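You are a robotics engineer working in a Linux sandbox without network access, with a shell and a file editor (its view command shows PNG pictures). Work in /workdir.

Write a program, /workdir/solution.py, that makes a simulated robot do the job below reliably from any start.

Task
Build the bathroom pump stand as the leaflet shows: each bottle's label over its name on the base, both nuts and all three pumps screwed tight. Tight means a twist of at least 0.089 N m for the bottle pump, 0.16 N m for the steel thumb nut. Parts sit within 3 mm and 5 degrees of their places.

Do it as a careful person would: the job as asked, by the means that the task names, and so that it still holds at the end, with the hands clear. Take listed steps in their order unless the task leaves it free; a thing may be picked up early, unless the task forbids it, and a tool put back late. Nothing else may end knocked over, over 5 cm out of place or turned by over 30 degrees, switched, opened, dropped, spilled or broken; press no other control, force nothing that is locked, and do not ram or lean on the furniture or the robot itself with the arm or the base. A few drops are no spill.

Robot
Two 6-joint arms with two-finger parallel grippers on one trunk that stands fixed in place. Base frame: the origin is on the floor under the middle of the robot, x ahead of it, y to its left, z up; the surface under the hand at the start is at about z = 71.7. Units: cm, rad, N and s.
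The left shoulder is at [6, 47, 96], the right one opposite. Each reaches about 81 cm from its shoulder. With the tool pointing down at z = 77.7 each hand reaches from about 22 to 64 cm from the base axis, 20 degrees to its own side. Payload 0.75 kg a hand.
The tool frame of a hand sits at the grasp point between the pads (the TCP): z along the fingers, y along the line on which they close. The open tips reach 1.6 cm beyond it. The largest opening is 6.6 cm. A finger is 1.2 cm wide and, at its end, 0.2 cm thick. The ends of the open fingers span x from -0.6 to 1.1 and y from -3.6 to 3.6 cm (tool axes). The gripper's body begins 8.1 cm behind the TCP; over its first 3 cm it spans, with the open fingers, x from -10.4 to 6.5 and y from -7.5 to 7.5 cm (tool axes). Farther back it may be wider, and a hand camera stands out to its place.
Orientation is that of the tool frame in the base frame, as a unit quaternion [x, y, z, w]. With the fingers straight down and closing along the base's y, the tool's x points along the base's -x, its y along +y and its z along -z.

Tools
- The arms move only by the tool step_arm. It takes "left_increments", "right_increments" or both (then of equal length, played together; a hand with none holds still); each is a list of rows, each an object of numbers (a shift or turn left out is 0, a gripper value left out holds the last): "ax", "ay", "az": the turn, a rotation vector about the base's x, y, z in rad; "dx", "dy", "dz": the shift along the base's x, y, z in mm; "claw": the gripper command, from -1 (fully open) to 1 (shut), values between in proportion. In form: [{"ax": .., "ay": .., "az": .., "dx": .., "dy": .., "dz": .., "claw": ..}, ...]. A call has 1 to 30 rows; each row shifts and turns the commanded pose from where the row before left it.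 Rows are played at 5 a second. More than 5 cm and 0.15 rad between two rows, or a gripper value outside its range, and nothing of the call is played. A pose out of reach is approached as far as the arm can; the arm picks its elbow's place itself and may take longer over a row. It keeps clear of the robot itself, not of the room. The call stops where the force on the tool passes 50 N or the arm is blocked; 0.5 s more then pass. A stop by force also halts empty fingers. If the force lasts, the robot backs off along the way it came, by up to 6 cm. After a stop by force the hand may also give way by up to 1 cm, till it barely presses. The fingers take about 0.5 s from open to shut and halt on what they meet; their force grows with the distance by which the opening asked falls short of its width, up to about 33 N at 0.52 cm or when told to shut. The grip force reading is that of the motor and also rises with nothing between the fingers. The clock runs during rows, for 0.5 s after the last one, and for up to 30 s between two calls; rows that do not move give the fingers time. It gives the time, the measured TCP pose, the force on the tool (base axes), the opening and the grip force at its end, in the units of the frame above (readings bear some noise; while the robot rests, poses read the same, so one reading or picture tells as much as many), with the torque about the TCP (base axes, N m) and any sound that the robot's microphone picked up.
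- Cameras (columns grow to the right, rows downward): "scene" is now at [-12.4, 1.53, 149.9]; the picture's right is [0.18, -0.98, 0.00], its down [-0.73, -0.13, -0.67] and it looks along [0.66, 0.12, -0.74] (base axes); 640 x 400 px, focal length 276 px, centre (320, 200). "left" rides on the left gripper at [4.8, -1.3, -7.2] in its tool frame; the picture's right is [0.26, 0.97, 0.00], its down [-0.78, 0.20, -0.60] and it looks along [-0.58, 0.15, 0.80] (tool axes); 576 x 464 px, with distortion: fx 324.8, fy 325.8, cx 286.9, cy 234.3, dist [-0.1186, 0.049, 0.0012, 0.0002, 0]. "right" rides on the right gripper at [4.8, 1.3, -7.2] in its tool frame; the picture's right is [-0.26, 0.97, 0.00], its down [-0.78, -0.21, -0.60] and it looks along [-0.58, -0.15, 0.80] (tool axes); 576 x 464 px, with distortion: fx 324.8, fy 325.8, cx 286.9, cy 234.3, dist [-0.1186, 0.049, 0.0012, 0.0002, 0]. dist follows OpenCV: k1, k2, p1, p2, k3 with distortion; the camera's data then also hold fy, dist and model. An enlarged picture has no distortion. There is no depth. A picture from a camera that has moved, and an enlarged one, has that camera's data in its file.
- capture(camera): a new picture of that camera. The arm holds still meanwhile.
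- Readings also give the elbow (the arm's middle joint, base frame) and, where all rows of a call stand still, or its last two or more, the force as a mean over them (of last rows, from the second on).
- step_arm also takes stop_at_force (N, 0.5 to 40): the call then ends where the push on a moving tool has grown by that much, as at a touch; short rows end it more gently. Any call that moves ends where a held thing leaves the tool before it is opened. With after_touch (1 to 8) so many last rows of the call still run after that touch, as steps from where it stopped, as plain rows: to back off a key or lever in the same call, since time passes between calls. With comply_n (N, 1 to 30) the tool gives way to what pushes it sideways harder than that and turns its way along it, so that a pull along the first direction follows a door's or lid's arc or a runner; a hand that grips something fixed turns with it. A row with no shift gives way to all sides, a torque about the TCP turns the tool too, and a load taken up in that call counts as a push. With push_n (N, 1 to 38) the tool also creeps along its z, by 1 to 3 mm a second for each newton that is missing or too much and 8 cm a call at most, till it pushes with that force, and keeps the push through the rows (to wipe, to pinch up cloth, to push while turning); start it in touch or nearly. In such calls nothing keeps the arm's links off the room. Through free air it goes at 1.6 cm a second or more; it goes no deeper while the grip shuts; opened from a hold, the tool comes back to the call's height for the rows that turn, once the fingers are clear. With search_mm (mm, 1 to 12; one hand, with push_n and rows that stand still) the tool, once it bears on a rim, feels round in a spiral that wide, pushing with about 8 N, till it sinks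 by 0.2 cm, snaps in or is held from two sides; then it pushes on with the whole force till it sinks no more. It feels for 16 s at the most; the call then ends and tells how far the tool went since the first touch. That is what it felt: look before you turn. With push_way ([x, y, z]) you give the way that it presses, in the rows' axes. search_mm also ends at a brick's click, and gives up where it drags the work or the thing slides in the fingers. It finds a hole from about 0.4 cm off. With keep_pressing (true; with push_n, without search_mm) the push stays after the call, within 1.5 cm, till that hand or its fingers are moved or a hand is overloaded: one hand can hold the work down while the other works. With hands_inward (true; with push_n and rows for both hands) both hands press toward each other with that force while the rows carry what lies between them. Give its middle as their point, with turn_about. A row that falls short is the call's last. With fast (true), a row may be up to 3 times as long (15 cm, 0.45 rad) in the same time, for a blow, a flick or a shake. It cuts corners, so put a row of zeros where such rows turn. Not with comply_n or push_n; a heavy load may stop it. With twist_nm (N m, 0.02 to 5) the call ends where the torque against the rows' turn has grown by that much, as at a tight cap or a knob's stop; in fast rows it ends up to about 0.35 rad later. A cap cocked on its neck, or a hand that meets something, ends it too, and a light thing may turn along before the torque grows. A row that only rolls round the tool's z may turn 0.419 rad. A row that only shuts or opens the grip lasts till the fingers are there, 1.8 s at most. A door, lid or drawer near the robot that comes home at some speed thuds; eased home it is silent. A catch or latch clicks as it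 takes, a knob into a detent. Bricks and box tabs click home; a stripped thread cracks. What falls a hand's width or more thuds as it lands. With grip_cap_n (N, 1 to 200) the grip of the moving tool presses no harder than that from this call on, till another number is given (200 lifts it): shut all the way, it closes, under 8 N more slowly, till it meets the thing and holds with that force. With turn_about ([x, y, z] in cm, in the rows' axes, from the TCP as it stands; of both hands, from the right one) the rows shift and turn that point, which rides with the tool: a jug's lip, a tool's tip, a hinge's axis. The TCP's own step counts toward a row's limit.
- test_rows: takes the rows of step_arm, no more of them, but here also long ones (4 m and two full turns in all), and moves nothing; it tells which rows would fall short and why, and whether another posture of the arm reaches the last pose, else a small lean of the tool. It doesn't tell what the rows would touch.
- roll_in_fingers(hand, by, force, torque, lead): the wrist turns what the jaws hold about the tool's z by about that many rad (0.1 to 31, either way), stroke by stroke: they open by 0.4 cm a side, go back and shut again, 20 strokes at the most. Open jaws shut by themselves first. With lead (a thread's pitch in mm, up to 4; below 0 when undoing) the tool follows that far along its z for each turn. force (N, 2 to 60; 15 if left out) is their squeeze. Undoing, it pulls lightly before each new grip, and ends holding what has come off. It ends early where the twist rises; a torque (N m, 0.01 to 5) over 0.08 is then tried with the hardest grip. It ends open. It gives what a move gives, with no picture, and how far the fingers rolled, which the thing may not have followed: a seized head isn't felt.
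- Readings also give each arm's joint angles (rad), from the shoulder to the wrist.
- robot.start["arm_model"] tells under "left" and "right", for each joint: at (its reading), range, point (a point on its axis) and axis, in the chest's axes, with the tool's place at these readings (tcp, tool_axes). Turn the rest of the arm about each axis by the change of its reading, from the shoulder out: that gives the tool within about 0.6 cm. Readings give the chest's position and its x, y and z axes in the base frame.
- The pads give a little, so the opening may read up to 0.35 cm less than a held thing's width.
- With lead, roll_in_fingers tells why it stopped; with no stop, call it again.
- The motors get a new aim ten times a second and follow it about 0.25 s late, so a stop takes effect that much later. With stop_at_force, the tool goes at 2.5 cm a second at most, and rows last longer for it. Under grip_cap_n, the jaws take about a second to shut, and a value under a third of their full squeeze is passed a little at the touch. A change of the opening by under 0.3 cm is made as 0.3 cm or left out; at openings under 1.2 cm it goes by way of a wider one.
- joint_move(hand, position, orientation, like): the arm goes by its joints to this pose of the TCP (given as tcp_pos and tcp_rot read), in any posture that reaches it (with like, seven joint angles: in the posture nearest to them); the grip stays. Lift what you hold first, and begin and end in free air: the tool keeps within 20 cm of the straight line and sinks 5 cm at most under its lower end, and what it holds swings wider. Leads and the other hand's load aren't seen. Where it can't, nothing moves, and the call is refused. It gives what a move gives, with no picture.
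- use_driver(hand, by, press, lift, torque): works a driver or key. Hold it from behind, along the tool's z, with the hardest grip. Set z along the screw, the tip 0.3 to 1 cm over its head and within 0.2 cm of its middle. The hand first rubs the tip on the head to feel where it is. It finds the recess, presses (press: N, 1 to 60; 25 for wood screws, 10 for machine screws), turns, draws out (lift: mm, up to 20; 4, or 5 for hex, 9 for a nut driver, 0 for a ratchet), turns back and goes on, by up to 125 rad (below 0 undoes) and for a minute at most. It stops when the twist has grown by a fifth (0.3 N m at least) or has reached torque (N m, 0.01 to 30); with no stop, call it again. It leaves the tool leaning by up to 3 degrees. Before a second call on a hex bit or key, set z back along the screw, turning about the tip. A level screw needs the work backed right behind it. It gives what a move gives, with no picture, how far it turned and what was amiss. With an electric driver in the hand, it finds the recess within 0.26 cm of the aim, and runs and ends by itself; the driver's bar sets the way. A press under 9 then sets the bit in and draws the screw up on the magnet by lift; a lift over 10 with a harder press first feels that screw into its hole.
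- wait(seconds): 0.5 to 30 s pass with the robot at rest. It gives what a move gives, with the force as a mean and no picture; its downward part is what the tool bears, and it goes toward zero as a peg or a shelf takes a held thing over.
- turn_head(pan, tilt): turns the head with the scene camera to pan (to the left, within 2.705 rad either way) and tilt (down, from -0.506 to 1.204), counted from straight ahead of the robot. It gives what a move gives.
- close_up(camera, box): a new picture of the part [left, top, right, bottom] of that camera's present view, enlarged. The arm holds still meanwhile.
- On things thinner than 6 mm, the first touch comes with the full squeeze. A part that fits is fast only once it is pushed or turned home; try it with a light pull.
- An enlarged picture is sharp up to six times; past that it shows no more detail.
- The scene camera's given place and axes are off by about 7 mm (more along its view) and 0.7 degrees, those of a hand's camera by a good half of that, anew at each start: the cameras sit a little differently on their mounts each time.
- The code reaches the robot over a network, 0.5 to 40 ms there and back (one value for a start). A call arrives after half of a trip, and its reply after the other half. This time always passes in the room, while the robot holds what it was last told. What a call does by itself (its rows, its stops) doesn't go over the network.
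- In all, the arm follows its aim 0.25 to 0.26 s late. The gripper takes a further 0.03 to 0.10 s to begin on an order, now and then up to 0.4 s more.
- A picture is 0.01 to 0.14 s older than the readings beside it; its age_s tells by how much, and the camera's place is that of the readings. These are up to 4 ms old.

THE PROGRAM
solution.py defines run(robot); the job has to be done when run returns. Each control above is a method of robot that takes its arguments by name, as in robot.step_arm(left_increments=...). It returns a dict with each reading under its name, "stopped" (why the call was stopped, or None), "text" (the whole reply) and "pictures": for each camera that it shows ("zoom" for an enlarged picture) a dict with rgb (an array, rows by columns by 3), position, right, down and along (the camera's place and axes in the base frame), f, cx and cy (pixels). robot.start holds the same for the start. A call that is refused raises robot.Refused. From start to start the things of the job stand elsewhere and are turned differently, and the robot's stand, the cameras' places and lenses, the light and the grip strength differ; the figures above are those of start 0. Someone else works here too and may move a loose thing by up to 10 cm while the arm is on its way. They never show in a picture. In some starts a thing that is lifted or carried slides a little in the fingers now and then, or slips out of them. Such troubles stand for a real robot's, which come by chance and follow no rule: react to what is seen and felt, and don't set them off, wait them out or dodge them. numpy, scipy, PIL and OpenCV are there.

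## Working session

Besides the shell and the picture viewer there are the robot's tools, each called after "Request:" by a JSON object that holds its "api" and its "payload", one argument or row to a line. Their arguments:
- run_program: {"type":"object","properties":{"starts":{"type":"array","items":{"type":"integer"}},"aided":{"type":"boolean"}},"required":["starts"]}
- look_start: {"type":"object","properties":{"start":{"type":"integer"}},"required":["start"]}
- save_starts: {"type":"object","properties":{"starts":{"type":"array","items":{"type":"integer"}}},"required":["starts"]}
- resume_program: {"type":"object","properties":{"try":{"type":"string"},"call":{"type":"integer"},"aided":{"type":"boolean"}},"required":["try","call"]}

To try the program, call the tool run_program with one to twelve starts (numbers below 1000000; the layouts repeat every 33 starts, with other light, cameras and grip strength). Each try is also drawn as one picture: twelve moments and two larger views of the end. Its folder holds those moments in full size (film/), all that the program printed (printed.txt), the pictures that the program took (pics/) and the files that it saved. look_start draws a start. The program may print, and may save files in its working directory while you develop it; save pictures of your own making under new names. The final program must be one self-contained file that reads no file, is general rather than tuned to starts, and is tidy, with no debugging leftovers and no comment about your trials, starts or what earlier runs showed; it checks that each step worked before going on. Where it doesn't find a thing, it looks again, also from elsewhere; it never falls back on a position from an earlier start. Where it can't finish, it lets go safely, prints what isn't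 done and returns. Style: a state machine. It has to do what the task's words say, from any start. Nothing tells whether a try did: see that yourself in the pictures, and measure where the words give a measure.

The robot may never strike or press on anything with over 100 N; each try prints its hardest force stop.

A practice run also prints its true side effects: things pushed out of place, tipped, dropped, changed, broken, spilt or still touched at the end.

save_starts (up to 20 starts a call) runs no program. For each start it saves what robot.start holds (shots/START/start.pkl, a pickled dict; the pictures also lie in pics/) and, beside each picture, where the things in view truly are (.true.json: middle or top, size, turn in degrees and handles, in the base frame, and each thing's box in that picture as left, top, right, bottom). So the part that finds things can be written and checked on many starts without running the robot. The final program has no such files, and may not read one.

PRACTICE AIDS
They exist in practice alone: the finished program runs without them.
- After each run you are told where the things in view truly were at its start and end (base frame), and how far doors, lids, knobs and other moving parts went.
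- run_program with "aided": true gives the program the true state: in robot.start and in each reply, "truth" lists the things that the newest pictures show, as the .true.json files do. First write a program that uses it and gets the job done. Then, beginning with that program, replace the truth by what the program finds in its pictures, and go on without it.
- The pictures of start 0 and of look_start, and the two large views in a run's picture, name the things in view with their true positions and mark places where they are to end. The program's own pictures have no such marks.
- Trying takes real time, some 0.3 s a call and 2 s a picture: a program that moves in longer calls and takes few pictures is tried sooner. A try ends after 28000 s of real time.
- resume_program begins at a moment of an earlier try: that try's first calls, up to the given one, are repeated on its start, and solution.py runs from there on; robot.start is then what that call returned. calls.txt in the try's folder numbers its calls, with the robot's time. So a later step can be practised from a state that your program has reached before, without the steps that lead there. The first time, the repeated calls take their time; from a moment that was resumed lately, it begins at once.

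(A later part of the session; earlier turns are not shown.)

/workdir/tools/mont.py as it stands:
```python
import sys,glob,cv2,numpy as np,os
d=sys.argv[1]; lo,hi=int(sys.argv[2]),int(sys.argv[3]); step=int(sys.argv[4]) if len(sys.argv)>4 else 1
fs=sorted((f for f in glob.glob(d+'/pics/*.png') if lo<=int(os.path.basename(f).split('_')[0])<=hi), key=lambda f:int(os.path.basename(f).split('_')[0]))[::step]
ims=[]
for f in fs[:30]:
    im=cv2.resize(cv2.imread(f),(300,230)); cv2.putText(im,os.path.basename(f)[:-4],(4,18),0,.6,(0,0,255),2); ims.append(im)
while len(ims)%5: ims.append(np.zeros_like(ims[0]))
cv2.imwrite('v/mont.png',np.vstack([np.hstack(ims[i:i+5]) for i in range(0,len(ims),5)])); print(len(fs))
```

View /workdir/v/mont.png

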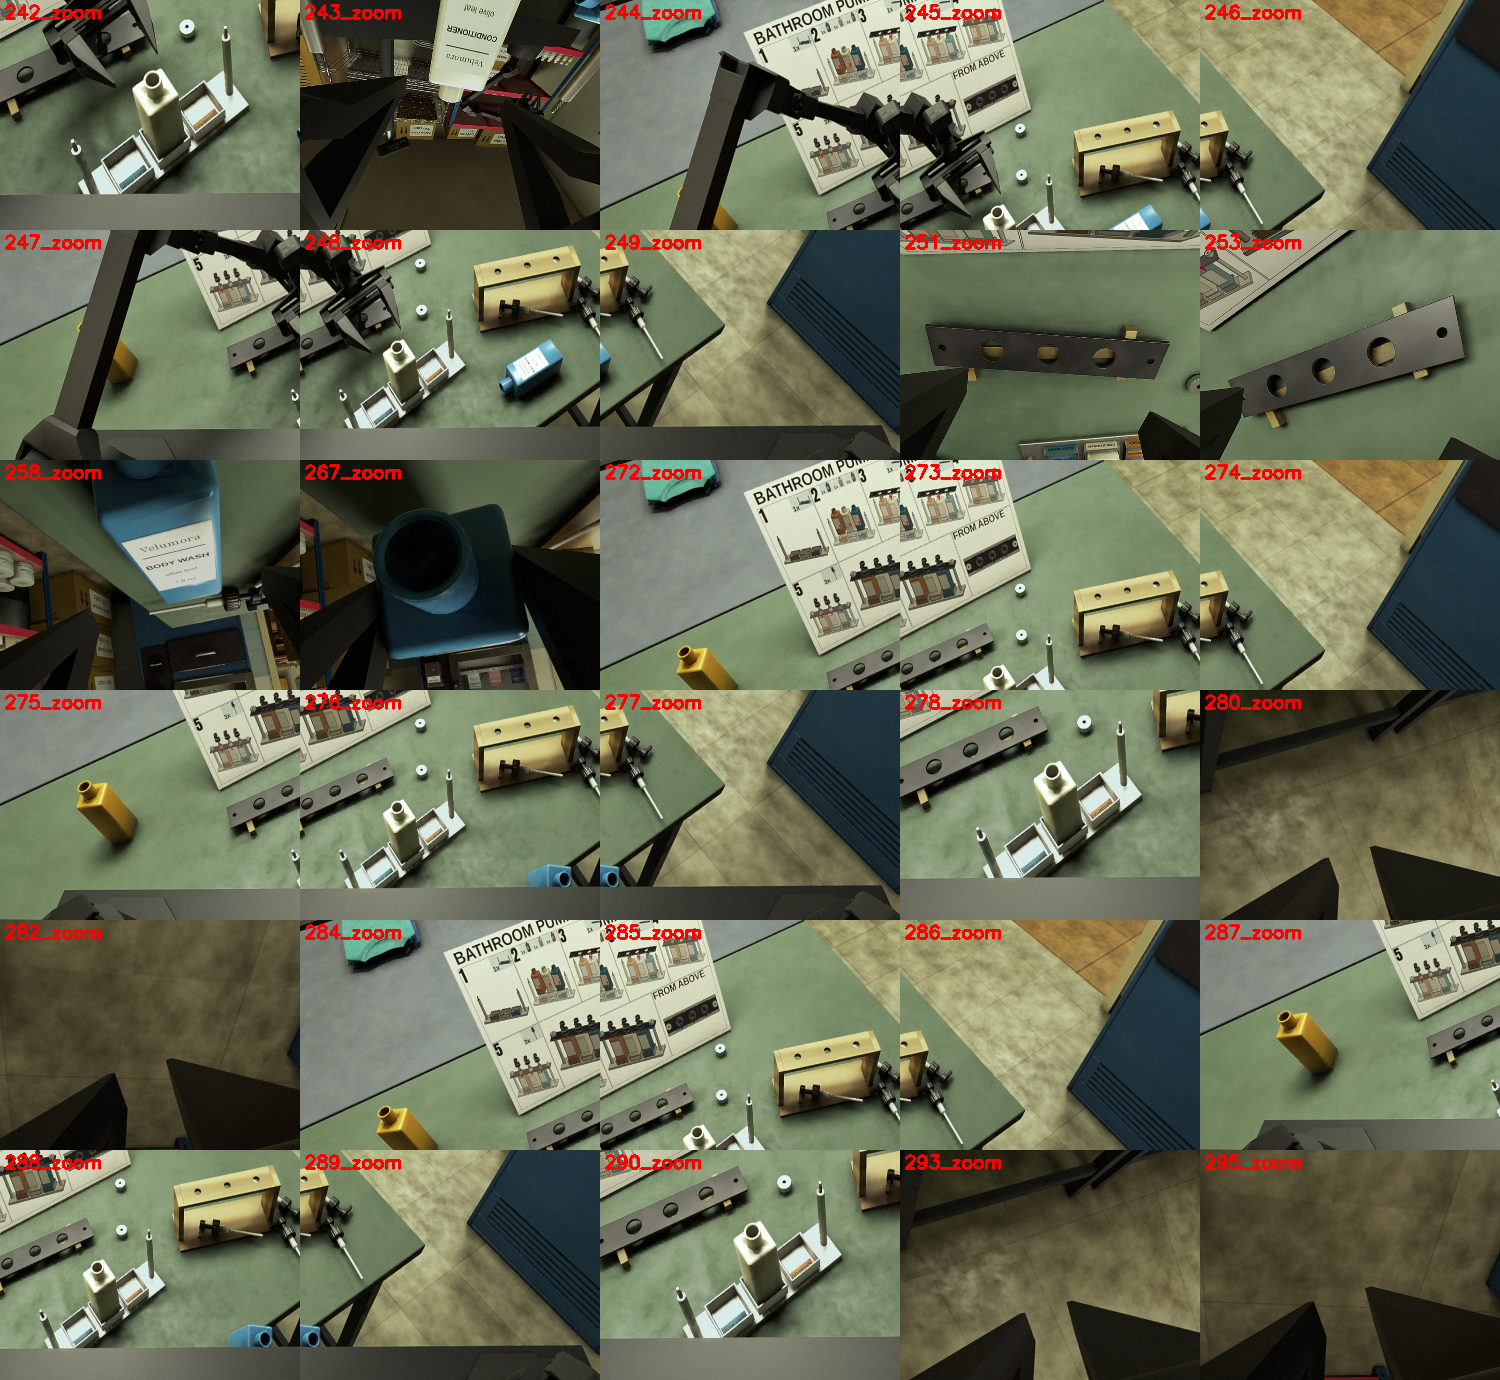

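```bash
cd /workdir; wc -l src/*; cat src/h_*.py
```

```text
   276 src/a_geometry.py
   174 src/b_parts.py
   180 src/c_view.py
   122 src/d_search.py
   371 src/e_arm.py
   271 src/f_world.py
   462 src/g_plan.py
   664 src/h_eyes.py
   609 src/i_job.py
  3129 total


# ---------------------------------------------------------------------------------------------
# Going along the ways
# ---------------------------------------------------------------------------------------------

class Driver:
    """Moves the arms along planned ways, one at a time while the other is parked."""

    PADS, LEEWAY = shift(PAD_X / 2, 0, 1), np.array([0.04, 0.04, 0.11, 0.025, 0.025, 0.025])

    def __init__(self, rig, planner):
        self.rig, self.planner = rig, planner

    @staticmethod
    def pass_through(arm, tool, offsets):
        """Goes straight from one shift of this tool pose to the next."""
        corners, path = [arm.tool] + [pose(offset) @ tool for offset in offsets], []
        for a, b in zip(corners, corners[1:]):
            path += path[-1:] + arm.line(a, b, np.clip(norm(b[:3, 3] - a[:3, 3]) / 4, 0.6, 1.8))
        arm.follow(path)

    def withdraw(self, arm):
        """Draws the hand out to free air; where no way is known, lifts it with the joints that have play."""
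        way = self.planner.escape(arm)
        if way:
            self.pass_through(arm, arm.tool, way)
        else:
            slope = arm.jacobian(arm.q) * np.c_[[1, 1, 1, 15, 15, 15]]
            stiffness = np.diag(np.where(arm.slack(arm.q)[:6] < 0.1, 1e4, 10))
            arm.follow(arm.sweep(arm.q, arm.q + 4 * np.linalg.solve(slope.T @ slope + stiffness, slope[2]), 1.0))

    def get_clear(self, arm):
        obstacles = self.planner.world.solids(arm.load and arm.load.thing)
        if self.planner.room(arm, arm.q, arm.opening, obstacles, load=arm.load) < 0.6 * FREE:
            self.withdraw(arm)

    def park(self, arm):
        if np.abs(arm.q - PARK).max() > 0.2:
            self._travel(arm, PARK)

    def travel(self, arm, q):
        for other in self.rig.arms:
            if other is not arm:
                self.park(other)
        self._travel(arm, q)

    def _travel(self, arm, q):
        self.get_clear(arm)
        postures = q is not None and any_of(self.planner.travel(arm, q, margin) for margin in (4.0, 1.8, 1.2))
        if not postures:
            raise Mishap("the arm finds no free way")
        arm.glide(postures)

    def reach(self, arm, tool, way):
        """Leads the open hand in along its way, to this tool pose."""
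        near = unit(way[0]) * min(2.5, norm(way[0]))
        if norm(way[0]) > 3.5:
            self.pass_through(arm, tool, [near])
        arm.steer(self.PADS, pose(near) @ tool @ self.PADS, self.LEEWAY * (1, 1, 3, 1, 1, 1), 0.18, 3)
        arm.follow(arm.line(arm.tool, pose(0.04 * near) @ tool, 0.7), free=False)
        short = norm(arm.tool[:3, 3] - tool[:3, 3])
        arm.take_stock()
        if short > 0.6:
            arm.follow(arm.line(arm.tool, nudged(arm.tool, 0.6 / short * difference(tool, arm.tool)), 0.3), free=False)
            if norm(arm.tool[:3, 3] - tool[:3, 3]) > short - 0.2:
                raise Mishap("the fingers have met something")
        misses = (arm.steer(self.PADS, tool @ self.PADS, k * self.LEEWAY, k * 0.1, 4) for k in (1, 1.6))
        if all(norm(miss[:3]) > 0.27 for miss in misses):
            raise Mishap("the fingers don't get to their place")


# ---------------------------------------------------------------------------------------------
# Looking for things and at them
# ---------------------------------------------------------------------------------------------

def warmth(colours):
    """How much more red than blue these colours are."""
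    colours = np.asarray(colours)
    return np.median((colours[:, 0] - colours[:, 2]) / (colours[:, 0] + colours[:, 2] + 10))


def lettering(view, face, others):
    """How strongly a bottle's face shows lines of print, or None if the view doesn't show it well."""
    x, z = np.meshgrid(np.linspace(-1.55, 1.55, 40), np.linspace(8.0, 3.6, 56))
    points = put(face, np.stack([x, np.full_like(x, -BOTTLE_HALF), z], -1))
    facing = unit(points[28, 20] - view.eye) @ face[:3, 1]
    if facing < 0.3 or not view.shows(points[::5, ::13].reshape(-1, 3), others).all():
        return None
    light = cv2.blur(np.log(view.sample(view.project(points)).sum(2) + 30), (7, 1))
    return np.sqrt(np.mean(cv2.morphologyEx(light, cv2.MORPH_BLACKHAT, np.ones((11, 1))) ** 2))


def pump_likeness(where, view, others):
    """A pump's collar and head are dark, and its tube isn't."""
    def darkness(places, least):
        points = np.array([put(where, (0, 0, z)) + aside * across for z, aside in places])
        seen = view.look_up(points + unit(view.eye - points), others, view.dark)
        return np.sum(seen) / max(len(seen), least)

    across = unit(np.cross(where[:3, 2], view.eye - where[:3, 3]))
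    collar = list(itertools.product((0.35, 0.8, 1.25), (-1.15, -0.6, 0, 0.6, 1.15)))
    head, tube = list(itertools.product((3.65, 4.0), (-0.65, 0, 0.65))), [(z, 0) for z in (-1.5, -2, -4, -6, -8)]
    return 0.5 * min(0, darkness(collar + head, 14) - 0.7) - 0.3 * darkness(tube, 1)


def nut_likeness(where, view, others):
    """The upper end of a nut that stands is plain, with a darker hole."""
    if abs(where[2, 2]) < 0.9:
        return 0.04
    z, radii = (NUT_TOP, (0.6, 0.9)) if where[2, 2] > 0 else (0, (0.5, 0.6))
    end, hole = (np.log(np.reshape(view.look_up(put(where, points), others), (-1, 3)).sum(1) + 30) for points in
                 (np.vstack([disc_corners(0, 0, z, radius) for radius in radii]), disc_corners(0, 0, z, 0.1, 4)))
    if len(end) < 4:
        return -0.25
    depth = np.median(end) - hole.mean() if len(hole) else 0.3
    return 0.3 * np.mean(np.abs(end - np.median(end)) < 0.12) + 0.25 * np.clip(depth, 0, 0.8) - 0.34


def fallen_nuts(shape, rests, charts, count):
    """Candidates for a nut that has fallen over, sought finely wherever something is like a nut."""
    zones = [(where[:2, 3] - 2.5, where[:2, 3] + 2.5)
             for score, where in candidates(shape, [EYE], charts, count) if score > 0.7]
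    return [found for zone in zones
            for found in candidates(shape, rests, [FineChart(c.view, zone, c.table, c.solids) for c in charts], 2)]


def merit(kind, fit, views, others):
    """A fit's quality, with what the shades of a small part add to it or take from it."""
    likeness = {"pump": pump_likeness, "nut": nut_likeness}.get(kind.name)
    return fit.quality + (max(likeness(fit.pose, view, others) for view in views) if likeness else 0)


def spout_evidence(where, view, others):
    """How much a view speaks for, or against, the straight edges of a pump's spout at this pose."""
    axis = put(where, spaced((0, -1.2, SPOUT_Z), (0, -2.7, SPOUT_Z), 0.1))
    across = np.cross(where[:3, 1], unit(view.eye - axis[0]))
    tip = put(where, (0, 0.35 - SPOUT_END, SPOUT_Z)) + np.outer(np.linspace(-0.2, 0.2, 5), unit(across))
    total, others = 0, others + [PUMP_BODY.solid.at(where)]
    for line, outward, weight in ((axis, unit(across), 1), (axis, -unit(across), 1), (tip, -where[:3, 1], 0.5)):
        shown = view.shows(line + 0.4 * outward, others)
        if shown.sum() > 2:
            points = line[shown, None] + np.outer(np.arange(0.2, 0.57, 0.04), outward)
            strip = np.log(view.sample(view.project(points)) + 20)
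            rise = strip[:, 2:] - strip[:, :-2]
            sharpness = norm(rise.mean(0), axis=1).max() / (norm(rise.std(0), axis=1).mean() + 0.03)
            total += weight * shown.mean() * norm(across) * (sharpness - 1.5) / (sharpness + 0.75)
    return total


def spout_turn(where, views, others, trust=0.0):
    """The pump's pose turned about its axis to where the views show the spout; trust speaks for no turn."""
    return where @ turn_z(max(np.arange(-52, 53) * 0.06, key=lambda angle: trust * np.exp(-30 * angle ** 2)
                              + sum(spout_evidence(where @ turn_z(angle), view, others) for view in views)))


class Eyes:
    """Takes pictures, and keeps the world up to date with what they show."""

    def __init__(self, rig, world, driver):
        self.rig, self.world, self.driver, self.planner = rig, world, driver, driver.planner
        self.lenses = rig.robot.start["pictures"]
        self.scene_reading, self.scene_error = camera_pose(self.lenses["scene"]), EYE
        self.overview, self.refuted, self.stand_seen, self.drift = None, [], None, None

    def turn_head(self, tilt):
        self.rig.call("turn_head", pan=0.0, tilt=tilt)
        self.scene_reading = camera_pose(self.rig.call("capture", camera="scene")["pictures"]["scene"])

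    def _enlarge(self, name, middle, share):
        size = np.array(self.lenses[name]["rgb"].shape[1::-1])
        low = np.clip(middle - share * size / 2, 0, (1 - share) * size)
        box = np.r_[low, np.minimum(low + share * size, size)].tolist()
        return self.rig.call("close_up", camera=name, box=box)["pictures"]["zoom"]

    def _picture(self, name, camera, points, margin):
        """A picture that shows these points as large as is of use."""
        whole = View(self.lenses[name], camera)
        pixels, scale = np.clip(whole.project(points), 0, whole.size), whole.f / norm(points.mean(0) - whole.eye)
        share = ((np.ptp(pixels, axis=0) + 2 * margin * scale) / whole.size).max()
        return self._enlarge(name, (pixels.min(0) + pixels.max(0)) / 2, min(1.0, max(share, scale / 45, 1 / 6)))

    def _arms(self):
        """The arms' solids, which hide things from the scene camera."""
        return [solid for arm in self.rig.arms for solid in
                arm.parts(arm.q, arm.opening) + [FOREARM_SOLID.at(arm.frames(arm.q)[0] @ turn_y(0.2))]]

    def hand(self, arm, points, margin=2.5):
        camera = arm.camera(arm.q)
        return View(self._picture(arm.side, camera, points, margin), camera, arm.parts(arm.q, arm.opening)[:1])

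    def scene(self, points, margin=2.5):
        camera = self.scene_reading @ self.scene_error
        return View(self._picture("scene", camera, points, margin), camera, self._arms())

    def survey(self):
        """One fine picture of the whole table, put together from enlarged parts."""
        whole = View(self.lenses["scene"], self.scene_reading @ self.scene_error)
        pixels = whole.project(box_corners((*ZONE[0], self.world.table), (*ZONE[1], self.world.table + 14)))
        low, high = np.clip([pixels.min(0), pixels.max(0)], 0, whole.size)
        share = whole.f / 900
        tile = share * whole.size
        columns, rows = (spaced([a + t / 2], [b - t / 2], 0.85 * t)[:, 0] for a, b, t in zip(low, high, tile))
        parts = [self._enlarge("scene", np.array([x, y]), share) for y in rows for x in columns]
        self.overview = View(stitch(parts), whole.camera, self._arms())
        return self.overview

    def look_at(self, points, distance, others, wish, arms=None, margin=2.5, room=3.0):
        """Brings a hand's camera to where it sees these points; gives its view, or None."""
        for arm in arms or sorted(self.rig.arms, key=lambda a: norm(a.shoulder - points.mean(0))):
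            q = self.planner.viewpoint(arm, points, distance, others, wish, room)
            if q is not None:
                self.driver.travel(arm, q)
                return self.hand(arm, points, margin)
        return None

    def _search(self, thing, rests, views, zone, count=8, demand=1.0):
        """Fits the thing wherever the views suggest it; gives the credible poses, the best first."""
        kind, world = thing.kind, self.world
        shape, members = world.stand() if thing is world.base else (kind.sketch, [thing])
        others = world.solids(*members, *(world.mounted if thing is world.base else []))
        rivals = [t for t in world.things if t.solid and t not in members and t.slot is None
                  and {t.kind.name, kind.name} != {"nut", "pump"}]
        twins, found = [t for t in rivals if t.kind is kind and thing in world.pumps], []
        blocks = [t.solid for t in rivals] + ([world.rest] if world.rest and thing in world.nuts else [])
        charts = [Chart(view, zone, world.table, others) for view in views]
        fits = [(score, Fit(shape, where, views, kind.spread(where), 0.5, others))
                for pattern in ([shape] if thing is world.base else kind.patterns)
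                for score, where in (fallen_nuts if rests is NUT_FALLEN else candidates)(pattern, rests, charts, count)]
        for rank, (score, fit) in enumerate(sorted(fits, key=lambda pair: -pair[0] - pair[1].quality)):
            if (rank < 4 or thing in world.nuts) and fit.quality > 0.2:
                fit = refitted(fit, shape, views, kind.spread(fit.pose), others)
            shown = fit.count / max(1, sum(len(shape.outline(fit.pose, view.camera)[0]) for view in views))
            solid, worth = shape.solid.at(fit.pose), merit(kind, fit, views, others)
            if (worth > demand * kind.quality + 0.2 * max(0, 0.7 - shown) and shown > 0.3
                    and not any(solid.clashes(block) for block in blocks)
                    and not any(solid.hides(t.solid.cores, views[0].eye).mean() > 0.45 for t in twins)
                    and self._is_new(thing, fit.pose, self.refuted)):
                found.append((score + worth, fit.pose))
        return [where for _, where in sorted(found, key=lambda pair: -pair[0])]

    def _is_new(self, thing, where, refuted=()):
        """Tells whether a pose is neither that of a like thing nor one that has been refuted, twice if it is large."""
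        def count(places):
            return sum(kind is thing.kind and norm((where - other)[:3, 2:]) < 1.5 for kind, other in places)

        world = self.world
        taken = [(t.kind, t.pose) for t in world.parts if t.solid and t is not thing]
        if world.plate.solid:
            taken += [(KINDS["nut"], world.plate.pose @ shift(x, 0, -0.9)) for x in world.pockets]
        return not count(taken) and count(refuted) < (1 if thing in world.nuts + world.pumps else 2)

    def refute(self, thing):
        """Loses a thing, and for a while doesn't take anything in that place for it."""
        self.refuted.append((thing.kind, thing.pose))
        thing.lose()

    def _adopt(self, thing, where):
        """Takes a newly found pose. Nothing sinks into what bears it, and no end changes places with its like."""
        world = self.world
        if thing.last_pose is not None and thing in (world.base, world.holder):
            where = max((where, where @ turn_z(PI)), key=lambda m: np.sum(m[:3, :3] * thing.last_pose[:3, :3]))
        if thing in world.nuts + world.pumps:
            where = shift(z=max(world.table - 0.1 - thing.kind.sketch.solid.at(where).low[2], 0)) @ where
        if thing is world.plate and abs(where[2, 3] - world.table - REST_HEIGHT) < 0.6:
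            where = shift(z=max(world.table + REST_HEIGHT - 0.1 - where[2, 3], 0)) @ where
< truncated lines 278-422 >
...     return cost - sum(1.5 * (toward @ face[:3, 1] < -0.4) for face in faces)

        while len(views) < (5 if faces else 2):
            points = thing.solid.points[::len(thing.solid.points) // 40]
            view = self.look_at(points, thing.kind.distance, world.solids(thing), wish)
            views += [view] if view else []
            if (len(views) > 1 or not view) and not self._locate(thing, views or [self.scene(points)]):
                self.refute(thing)
                return
            if len(views) > 1 and thing in world.bottles:
                faces = self._read_label(thing, views)
            if not view:
                break
        thing.examined, thing.unexplored = True, 1.0
        if world.holder.solid and thing is not world.holder:
            self.adjust(world.holder, views, (0.4, 0.4, 0.2, 0.003, 0.003, 0.02), 60)
        for view in views[:2]:
            self.find(view, world.nuts + world.pumps, (thing.solid.low[:2] - 6, thing.solid.high[:2] + 6))

    def adjust(self, thing, views, spread, least=15):
        """Corrects a thing's pose a little; tells False if it should show in these views and doesn't."""
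        others = self.world.solids(thing)
        fit = Fit(thing.shape, thing.pose, views, spread, 0.5, others)
        if thing in self.world.nuts:
            sight, sink = fit.pose[:3, 3] - views[0].eye, self.world.table - NUT.solid.at(fit.pose).low[2]
            on_table = Fit(NUT, pose(sink / sight[2] * sight) @ fit.pose, views, spread, 0.5, others)
            fit = on_table if on_table.quality > fit.quality + 0.1 and on_table.count > 0.8 * fit.count else fit
        if fit.count >= least and fit.quality > 0.8 * thing.kind.quality:
            self._adopt(thing, fit.pose)
            return True
        return fit.count < least

    def _track_stand(self, view):
        """Follows the stand in a view of the scene camera; tells False if it should show and doesn't."""
        shape, members = self.world.stand()
        others, last = self.world.solids(*members), shift(z=self.world.table - self.stand_seen[2, 3]) @ self.stand_seen

        def fitted(guess):
            return Fit(shape, guess, [view], (1, 1, 0.003, 1e-4, 1e-4, 0.08), 0.6, others)

        fit = fitted(last)
        if fit.count < 90:
            return True
        if fit.quality < 0.66:
            guesses = [last @ shift(x, y) for x, y in ((0.7, 0), (-0.7, 0), (0, 0.7), (0, -0.7))]
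            if fit.quality < 0.5:
                chart = Chart(view, (last[:2, 3] - 7, last[:2, 3] + 7), self.world.table)
                rests = turned(pose(axes=last[:3, :3]) @ turn_z(-0.42), 0.87, 0.03)
                guesses += [where for _, where in candidates(shape, rests, [chart], 4)]
            fit = max([fit] + [fitted(guess) for guess in guesses], key=lambda f: f.quality + 0.03 * (f is fit))
        if fit.quality > 0.38:
            self._adopt(self.world.base, fit.pose)
        return fit.quality > 0.38

    def stand_stays(self, since):
        """Tells whether the scene camera still sees the stand at a pose in which it saw it before."""
        found = self._track_stand(self.scene(FINISHED_STAND.at(self.world.base.pose).points, 0.5))
        return found and norm(difference(self.stand_seen, since) * (1, 1, 1, 0, 0, POST_X)) < 0.35

    def see_stand(self, arm, spot):
        """Finds where the stand is for this arm, above all at this spot; gives both cameras' views."""
        world, load = self.world, arm.load and arm.load.thing
        if load:
            world.move(load, arm.tool @ inv(arm.load.grasp.tool))
        if not (self.drift and self.drift.holds_for(arm)):
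            self.drift = Drift(arm)
        points = FINISHED_STAND.at(world.base.pose).points
        far = self.scene(np.vstack([points, load.solid.points]) if load else points, 0.5)
        near = self.hand(arm, points, 20)
        if not self._track_stand(far):
            raise Mishap("the stand isn't where it was")
        seen, (shape, members) = self.stand_seen, world.stand()
        fit = Fit(shape, nudged(seen, self.drift.nudge), [near], (0.15, 0.15, 0.05, 0.002, 0.002, 0.006), 0.45,
                  world.solids(*members), spot)
        if fit.count > 15 and fit.quality > 0.5:
            self.drift.add(seen, fit, difference(fit.pose, seen), spot, (0.04, 0.04, 0.08, 0.01, 0.01, 0.004))
        if load:
            fit = self._fit_swing(arm, far, seen @ inv(nudged(seen, self.drift.nudge)), (0.2, 0.2, 0.04))
            if fit:
                self.drift.add(seen, fit, difference(load.pose, fit.pose), spot, (0.05, 0.05, 0.08, 0.03, 0.03, 0.004))
        world.move(world.base, nudged(seen, self.drift.nudge))
        far.camera = world.base.pose @ inv(seen) @ far.camera
        return [near, far]

    def _fit_mounted(self, thing, guess, views):
        """The pose of a part that should be on the stand, or None if it isn't there."""
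        others, spread = self.world.solids(thing), (0.15, 0.15, 0.3, 0.03, 0.03, 0.08)
        foot = shift(z=self.world.table - guess[2, 3]) @ levelled(guess)
        if thing in self.world.nuts:
            starts = [guess] + [foot @ shift(z=NUT_SEAT + rise) for rise in (0, NUT_TRAVEL / 2, NUT_TRAVEL)]
            fits = [Fit(NUT, start, views, spread, 0.4, others) for start in starts]
            guess = starts[np.argmax([f.quality + 0.08 * (f is fits[0]) for f in fits])]
        if thing in self.world.pumps:
            starts = [guess] + [foot @ shift(z=PUMP_SEAT + rise) for rise in (0, PUMP_TRAVEL)]
            starts += [foot @ turn @ shift(0, -0.2, SEAT + BOTTLE_TOP + 0.1) @ turn_x(0.12) @ turn.T
                       for turn in turned(EYE, 2 * PI, PI / 4)]
            fits = [Fit(PUMP_BODY, start, views, (*spread[:5], 0.001), 0.4, others) for start in starts]
            guess = spout_turn(max(fits, key=lambda f: f.quality + 0.05 * (f is fits[0])).pose, views, others, 0.6)
        fit = Fit(thing.kind.shape, guess, views, spread, 0.3 if thing in self.world.pumps else 0.4, others)
        if fit.quality < thing.kind.quality and thing.kind.name in ASKEW:
            chart = Chart(views[-1], (guess[:2, 3] - 1.8, guess[:2, 3] + 1.8), self.world.table, others)
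            upright = levelled(pose((0, 0, guess[2, 3] - self.world.table), guess[:3, :3]))
            starts = [found for local in ASKEW[thing.kind.name]
                      for found in candidates(thing.kind.patterns[0], [upright @ local], [chart], 1)]
            for _, start in sorted(starts, key=lambda pair: -pair[0])[:10]:
                other = Fit(thing.kind.shape, start, views, (0.5, 0.5, 0.1, 0.1, 0.1, 0.1), 0.5, others)
                fit = other if other.quality > max(fit.quality + 0.08, 0.9 * thing.kind.quality) else fit
        return fit.pose if fit.quality > 0.75 * thing.kind.quality else None

    def see_mounted(self, arm, thing):
        local = inv(self.world.base.pose) @ thing.pose
        views = self.see_stand(arm, thing.pose)
        return self._fit_mounted(thing, self.world.base.pose @ local, views)

    def misplaced(self):
        """The mounted nuts and pumps that the scene camera doesn't find in their places; they lock all else in."""
        world, views = self.world, [self.scene(FINISHED_STAND.at(self.world.base.pose).points, 0.5)]
        seen = {t: self._fit_mounted(t, t.pose, views) for t in world.nuts + world.pumps if t in world.mounted}
        return [thing for thing, where in seen.items() if where is None or world.slot_at(thing, where) is None]

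    def see_load(self, arm):
        """Finds how the thing in the hand sits in the fingers."""
        (thing, grasp, *_), tool = arm.load, arm.tool
        if not arm.holds:
            raise Mishap(f"the {thing.name} has left the fingers")
        self.world.move(thing, tool @ inv(grasp.tool))
        kind, others, pads = thing.kind, self.world.solids(thing), tool @ Driver.PADS
        view, best = self.hand(arm, thing.solid.points, 1.0), None

        def fitted(guess):
            return Fit(thing.shape, guess, [view], (0.3, 0.1, 0.3, 0.02, 0.06, 0.03), 0.5, others, pads)

        for slip, tilt in ((0, 0), (0.7, 0), (0, 0.15), (0, -0.15), (0.5, 0.3), (0.5, -0.3), (0, 0.5), (0, -0.5)):
            fit = fitted(shift(z=-slip) @ pads @ turn_y(tilt) @ inv(pads) @ thing.pose)
            if best is None or fit.quality > max(best.quality + 0.12, 0.9 * kind.quality):
                best = fit
            if best.quality > kind.quality:
                break
        if kind.name == "bottle" and grasp.width < 3:
            best = max([best] + [fitted(best.pose @ turn_z(yaw)) for yaw in (-0.1, 0.1)],
                       key=lambda f: (f.quality - 0.5 + 0.03 * (f is best)) * f.count)
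        if best.quality < 0.55 * kind.quality:
            raise Mishap(f"the {thing.name} sits oddly in the fingers")
        self._set_load(arm, best.pose)
        if thing in self.world.pumps:
            self._fit_swing(arm, self.scene(thing.solid.points), EYE, (0.4, 0.4, 0.3))

    def _set_load(self, arm, where):
        self.world.move(arm.load.thing, where)
        arm.load = arm.load._replace(grasp=arm.load.grasp._replace(tool=inv(where) @ arm.tool))

    def _fit_swing(self, arm, view, error, spread):
        """Fits the load in a view with this error, and notes how a long one has swung in the fingers; or None."""
        thing, pads = arm.load.thing, error @ arm.tool @ Driver.PADS
        long = thing in self.world.bottles + self.world.pumps
        pivot = pose(pads[:3, 3]) @ turn_z(heading(pads[:3, 1]))
        spread += (0.05, 0.012, 0.012) if long else (0.008, 0.008, 0.01)
        fits = [Fit(thing.shape, pivot @ turn_x(swing) @ inv(pivot) @ error @ thing.pose, [view], spread, 0.5,
                    self.world.solids(thing), pivot) for swing in ((0, -0.05, 0.05) if long else (0,))]
        fit = max(fits, key=lambda f: f.quality + 0.04 * (f is fits[0]))
        if fit.count < (35 if long else 15) or fit.quality < 0.56:
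            return None
        if long:
            swing, pads = difference(fit.pose, error @ thing.pose) * (0, 0, 0, 1, 1, 0), arm.tool @ Driver.PADS
            self._set_load(arm, nudged(pads, swing) @ inv(pads) @ thing.pose)
        return fit

    def _fit_base(self, view, guess=None):
        """Fits the base, near a guess or anywhere, in a view whose camera may be centimetres off; or None."""
        zone, rests, starts = ZONE, self.world.base.kind.rests[0], []
        if guess is not None:
            zone, starts = (guess[:2, 3] - 9, guess[:2, 3] + 9), [guess]
            rests = turned(pose(axes=guess[:3, :3]) @ turn_z(-0.21), 0.45, 0.03)
        for _, where in candidates(BASE, rests, [Chart(view, zone, self.world.table)], 3):
            starts += [pose(nearer * unit(view.eye - where[:3, 3])) @ where for nearer in (0, -2.2, 2.2)]
        fits = [Fit(BASE, start, [view], (3, 3, 3, 0.15, 0.15, 0.15), 1.1) for start in starts]
        return max((fit for fit in fits if fit.quality > 0.5), key=lambda fit: fit.quality, default=None)

    def first_survey(self):
        """Finds the large things, on a table that is as high as the scene camera shows the base."""
        world, view = self.world, self.survey()
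        for thing in world.things:
            thing.lose()
        fit = self._fit_base(view)
        if fit:
            world.table = fit.pose[2, 3]
            self._adopt(world.base, fit.pose)
        self.find(view, [world.leaflet, world.holder, world.base, world.plate] + world.bottles)

    def calibrate(self):
        """Finds the errors of arms and cameras from sights of the base; tells whether they agree."""
        world = self.world
        for arm in self.rig.arms:
            arm.set_errors(np.zeros(len(ERROR_SPREAD)))
        calibration, views = Calibration(self.rig.arms, levelled(world.base.pose)), []
        points, others = world.base.solid.points[::25], world.solids(world.base)

        def from_afar():
            view = self.scene(points, 3.5)
            view.screens += others
            return self._fit_base(view, world.base.pose)

        before = from_afar()
        for arm in self.rig.arms if before else []:
            postures = []

            def wish(toward, joints):
                apart = [norm((joints - q) * (1.5, 1, 1, 1.2, 1, 0.5), axis=-1) for q in postures]
                return 6 * np.clip(0.68 - toward[..., 2], 0, 1) - 4 * np.min(apart + [0 * joints[..., 0] + 1.3], 0)

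            while len(postures) < 12 and sum(sight[0] is arm for sight in calibration.sights) < 8:
                view = self.look_at(points, 36, others, wish, [arm], 5, 6)
                if not view:
                    return False
                postures.append(arm.q)
                fit = self._fit_base(view, calibration.base)
                if fit and fit.quality > 0.55:
                    calibration.sights.append(calibration.sight(arm, arm.reading, view, fit))
                    views.append((view, fit.pose))
                    calibration.update()
            self.driver.park(arm)
        after = len(views) >= 12 and np.median(norm(calibration.misfits(), axis=1)) < 4 and from_afar()
        sight = unit(world.base.pose[:3, 3] - self.overview.eye)
        if not after or norm(np.cross(sight, difference(after.pose, before.pose)[:3])) > 0.3:
            return False
        self._correct_scene(after, calibration.base)
        for thing in world.things:
            thing.lose()
        world.table, world.rest = calibration.base[2, 3], None
        self.stand_seen = calibration.base @ self._read_base(views)
        world.base.set_pose(self.stand_seen)
        return True

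    def _correct_scene(self, fit, measured):
        """Corrects the scene camera's pose so that what it saw as this fit lies where the hands have measured it."""
        camera = self.scene_reading @ self.scene_error
        slope = lever(camera, pose(fit.pose[:3, 3]))
        weight = 0.1 * slope.T @ fit.information
        prior = np.diag(1 / np.square([0.7, 0.7, 0.9, 0.012, 0.012, 0.012]))
        change = np.linalg.solve(weight @ slope + prior, weight @ difference(measured, fit.pose))
        self.scene_error = inv(self.scene_reading) @ nudged(camera, change)

    def _read_base(self, views):
        """Reads the coloured names, which lie in the pockets' back halves; gives the turn to the base's front."""
        def tint(x, y):
            strip = spaced((x - 1.7, y, POCKET_FLOOR + 0.05), (x + 1.7, y, POCKET_FLOOR + 0.05), 0.3)
            return warmth([colour for view, where in views
                           for colour in view.look_up(put(where, strip), [BASE.solid.at(where)])] or [np.ones(3)])

        places = np.array([-POCKET_PITCH, 0, POCKET_PITCH])
        tints = {side: [tint(side * x, side * 1.5) for x in places] for side in (1, -1)}
        side = max(tints, key=lambda key: np.ptp(tints[key]))
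        self.world.pockets = list(places[np.argsort(tints[side])])
        return turn_z(0 if side == 1 else PI)
```

```bash
cd /workdir && sed -n 252,402p src/h_eyes.py
```

```text
    def refute(self, thing):
        """Loses a thing, and for a while doesn't take anything in that place for it."""
        self.refuted.append((thing.kind, thing.pose))
        thing.lose()

    def _adopt(self, thing, where):
        """Takes a newly found pose. Nothing sinks into what bears it, and no end changes places with its like."""
        world = self.world
        if thing.last_pose is not None and thing in (world.base, world.holder):
            where = max((where, where @ turn_z(PI)), key=lambda m: np.sum(m[:3, :3] * thing.last_pose[:3, :3]))
        if thing in world.nuts + world.pumps:
            where = shift(z=max(world.table - 0.1 - thing.kind.sketch.solid.at(where).low[2], 0)) @ where
        if thing is world.plate and abs(where[2, 3] - world.table - REST_HEIGHT) < 0.6:
            where = shift(z=max(world.table + REST_HEIGHT - 0.1 - where[2, 3], 0)) @ where
            if not (thing.moves and world.rest):
                world.rest = REST.solid.at(where @ shift(z=-REST_HEIGHT))
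        if thing is world.base:
            where = self.stand_seen = levelled(where)
            world.move(thing, where)
        thing.set_pose(where)

    def find(self, view, things, zone=ZONE):
        """Searches a view for those of these things that are lost; at last a weak likeness does for large ones."""
        small = [t for t in self.world.pumps + self.world.nuts if t in things]
        large = [t for t in things if t not in small]
        fallen = [t for t in things if t.moves or np.mean(t.unexplored) < 0.7]
        for group, demand, sought in ((0, 1, large), (1, 1, large), (0, 0.8, large), (0, 1, small), (1, 1, small),
                                      (2, 1, fallen)):
            failed, lost = set(), [t for t in sought if t.pose is None and group < len(t.kind.rests)]
            while any(t.kind not in failed for t in lost):
                thing = next(t for t in lost if t.kind not in failed)
                found = self._search(thing, thing.kind.rests[group], [view], zone, demand=demand)
                lost.remove(thing)
                if found:
                    self._adopt(thing, found[0])
                    failed.clear()
                else:
                    failed.add(thing.kind)
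                    lost.append(thing)

    def _find_on_stand(self):
        """Looks in the free slots for each lost part that has been handled."""
        world = self.world
        lost = [t for t in world.parts if t.pose is None and t.moves]
        views = lost and [self.scene(FINISHED_STAND.at(world.base.pose).points, 1.5)]
        for thing in lost:
            for slot in {round(slot[0, 3]): slot for slot in world.slots(thing)[0][::-1]}.values():
                seen = self._fit_mounted(thing, world.base.pose @ slot, views)
                if seen is None and thing.twisted > 2 * PI:
                    seen = world.base.pose @ slot
                if seen is not None and self._is_new(thing, seen, self.refuted):
                    thing.set_pose(seen)
                    break

    def review(self):
        """Looks over the table: drops what is no longer there, finds what is lost, notes where it is bare."""
        world, view = self.world, self.survey()
        if world.base.solid and not self._track_stand(view):
            world.base.lose()
        self.find(view, [world.base])
        held = [arm.load.thing for arm in self.rig.arms if arm.load]
        for thing in [t for t in [world.holder, world.leaflet] + world.loose if t.solid and t not in held]:
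            shape = thing.kind.sketch
            fit = Fit(shape, thing.pose, [view], (0.4, 0.4, 0.1, 0.02, 0.02, 0.03), 0.7, world.solids(thing))
            if fit.count > 0.5 * len(shape.outline(thing.pose, view.camera)[0]):
                if fit.quality < 0.6 * thing.kind.quality or norm(difference(fit.pose, thing.pose)) > 1.0:
                    thing.lose()
        if world.base.solid:
            self._find_on_stand()
        self.find(view, world.things)
        points = world.grid + UP * world.table
        shown = view.shows(points, world.solids())
        world.unseen = np.where(world.shrunk(view.shows(points + UP, world.solids())).ravel(), 0.05, 1.0)
        if world.base.solid:
            tints = view.look_up(points[shown]) + 1
            tints /= tints.sum(1, keepdims=True)
            near = norm(points[shown] - world.base.pose[:3, 3], axis=1).argsort()[:250]
            world.bare[shown] |= norm(tints - np.median(tints[near], 0), axis=1) < 0.025

    def explore(self, thing):
        """Looks with a hand's camera where a lost thing is most likely to be hidden."""
        world = self.world
        points, solids = world.grid + UP * (world.table + 1), world.solids()
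        outside = np.min([solid.distance(points) for solid in solids], 0) > 0.3
        in_reach = np.min([norm(points - arm.shoulder, axis=1) for arm in self.rig.arms], 0) < 76
        weight = world.unseen * thing.unexplored * outside * in_reach
        anchor = world.holder.last_pose if thing.last_pose is None and thing in world.pumps else thing.last_pose
        if anchor is not None:
            weight *= 0.1 + np.exp(-norm(points - anchor[:3, 3], axis=1) / 12)
        heaps = cv2.GaussianBlur(weight.reshape(world.grid_shape), (0, 0), 2.5).ravel()
        middle = points[(heaps * weight ** 0.2).argmax()]
        apart = norm(points - middle, axis=1)
        wanted = (apart < 9) & (weight > 0.3 * weight[apart < 9].max())
        thing.unexplored = thing.unexplored * np.where(wanted, 0.4, 1)
        view = self.look_at(points[wanted], 33, solids, lambda toward, _: 2 * (1 - toward[..., 2]), margin=12)
        if view:
            self.find(view, world.things, (middle[:2] - 20, middle[:2] + 20))
            for lost in [t for t in world.things if t.pose is None]:
                lost.unexplored = lost.unexplored * np.where(view.shows(points, solids, 40) & (apart < 16), 0.15, 1)

    def _locate(self, thing, views):
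        """Finds the exact pose of a thing that is near where it was thought; tells whether it is there."""
        kind, others, on_stand = thing.kind, self.world.solids(thing), self.world.on_stand(thing.pose)
        seen = self._fit_mounted(thing, thing.pose, views) if on_stand else None
        if seen is not None:
            thing.set_pose(seen)
            return True
        fits = [Fit(kind.sketch, thing.pose, views, LOOSE if on_stand else kind.spread(thing.pose), 0.8, others)]
        if kind.name == "nut":
            fits.append(Fit(NUT, fits[0].pose @ NUT_FLIPPED, views, kind.spread(thing.pose), 0.8, others))
        for rests in kind.rests:
            if max(min(fit.quality, merit(kind, fit, views, others)) for fit in fits) > max(kind.quality + 0.12, 0.75):
                break
            found = self._search(thing, rests, views[:2], (thing.pose[:2, 3] - 6, thing.pose[:2, 3] + 6), 4, 0.85)
            found.sort(key=lambda where: norm(where[:3, 3] - thing.pose[:3, 3]) // 2.5)
            fits += [Fit(kind.sketch, where, views, kind.spread(where), 0.3, others) for where in found[:1]]
        fit = max(fits, key=lambda f: merit(kind, f, views, others))
        singly = (merit(kind, Fit(kind.sketch, fit.pose, [view], UPRIGHT, 0.4, others), [view], others)
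                  for view in views)
        there = merit(kind, fit, views, others) > 0.85 * kind.quality or min(singly) > kind.quality
        if not there or not self._is_new(thing, fit.pose):
            return False
        if kind.name == "pump":
            fit = Fit(PUMP, spout_turn(fit.pose, views, others), views, LOOSE, 0.2, others)
        self._adopt(thing, fit.pose)
        return True

    def _read_label(self, bottle, views):
        """Turns the bottle's pose to its label; gives the faces that are still in question."""
        faces, others = [bottle.pose @ turn for turn in turned(EYE, 2 * PI, PI / 2)], self.world.solids(bottle)
        band = np.vstack([put(face, [(x, -BOTTLE_HALF, z) for x in (-1.2, 0, 1.2) for z in (9.3, 10.2)])
                          for face in faces])
        colours = [colour for view in views for colour in view.look_up(band, self.world.solids())]
        bottle.warmth = warmth(colours) if colours else bottle.warmth
        readings = [[mark for mark in (lettering(view, face, others) for view in views) if mark is not None]
                    for face in faces]
        marks = np.array([np.mean(reading) if reading else np.nan for reading in readings])
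        open_faces = [face for face, mark in zip(faces, marks) if not mark < 0.025]
        if np.nan_to_num(marks).max() > 0.045 or not np.isnan(marks).any():
            open_faces = [faces[np.nanargmax(marks)]]
        bottle.set_pose(open_faces[0])
        bottle.front_known = len(open_faces) == 1
        if bottle.front_known:
            fits = [Fit(bottle.shape, bottle.pose @ turn_z(yaw), views, bottle.kind.spread(bottle.pose), 0.3, others)
                    for yaw in (0, -0.08, 0.08)]
            bottle.set_pose(max(fits, key=lambda fit: fit.quality).pose)
        return [] if bottle.front_known else open_faces

    def examine(self, thing):
        """Looks at a thing closely from two or more sides, and loses it if it isn't there."""
```

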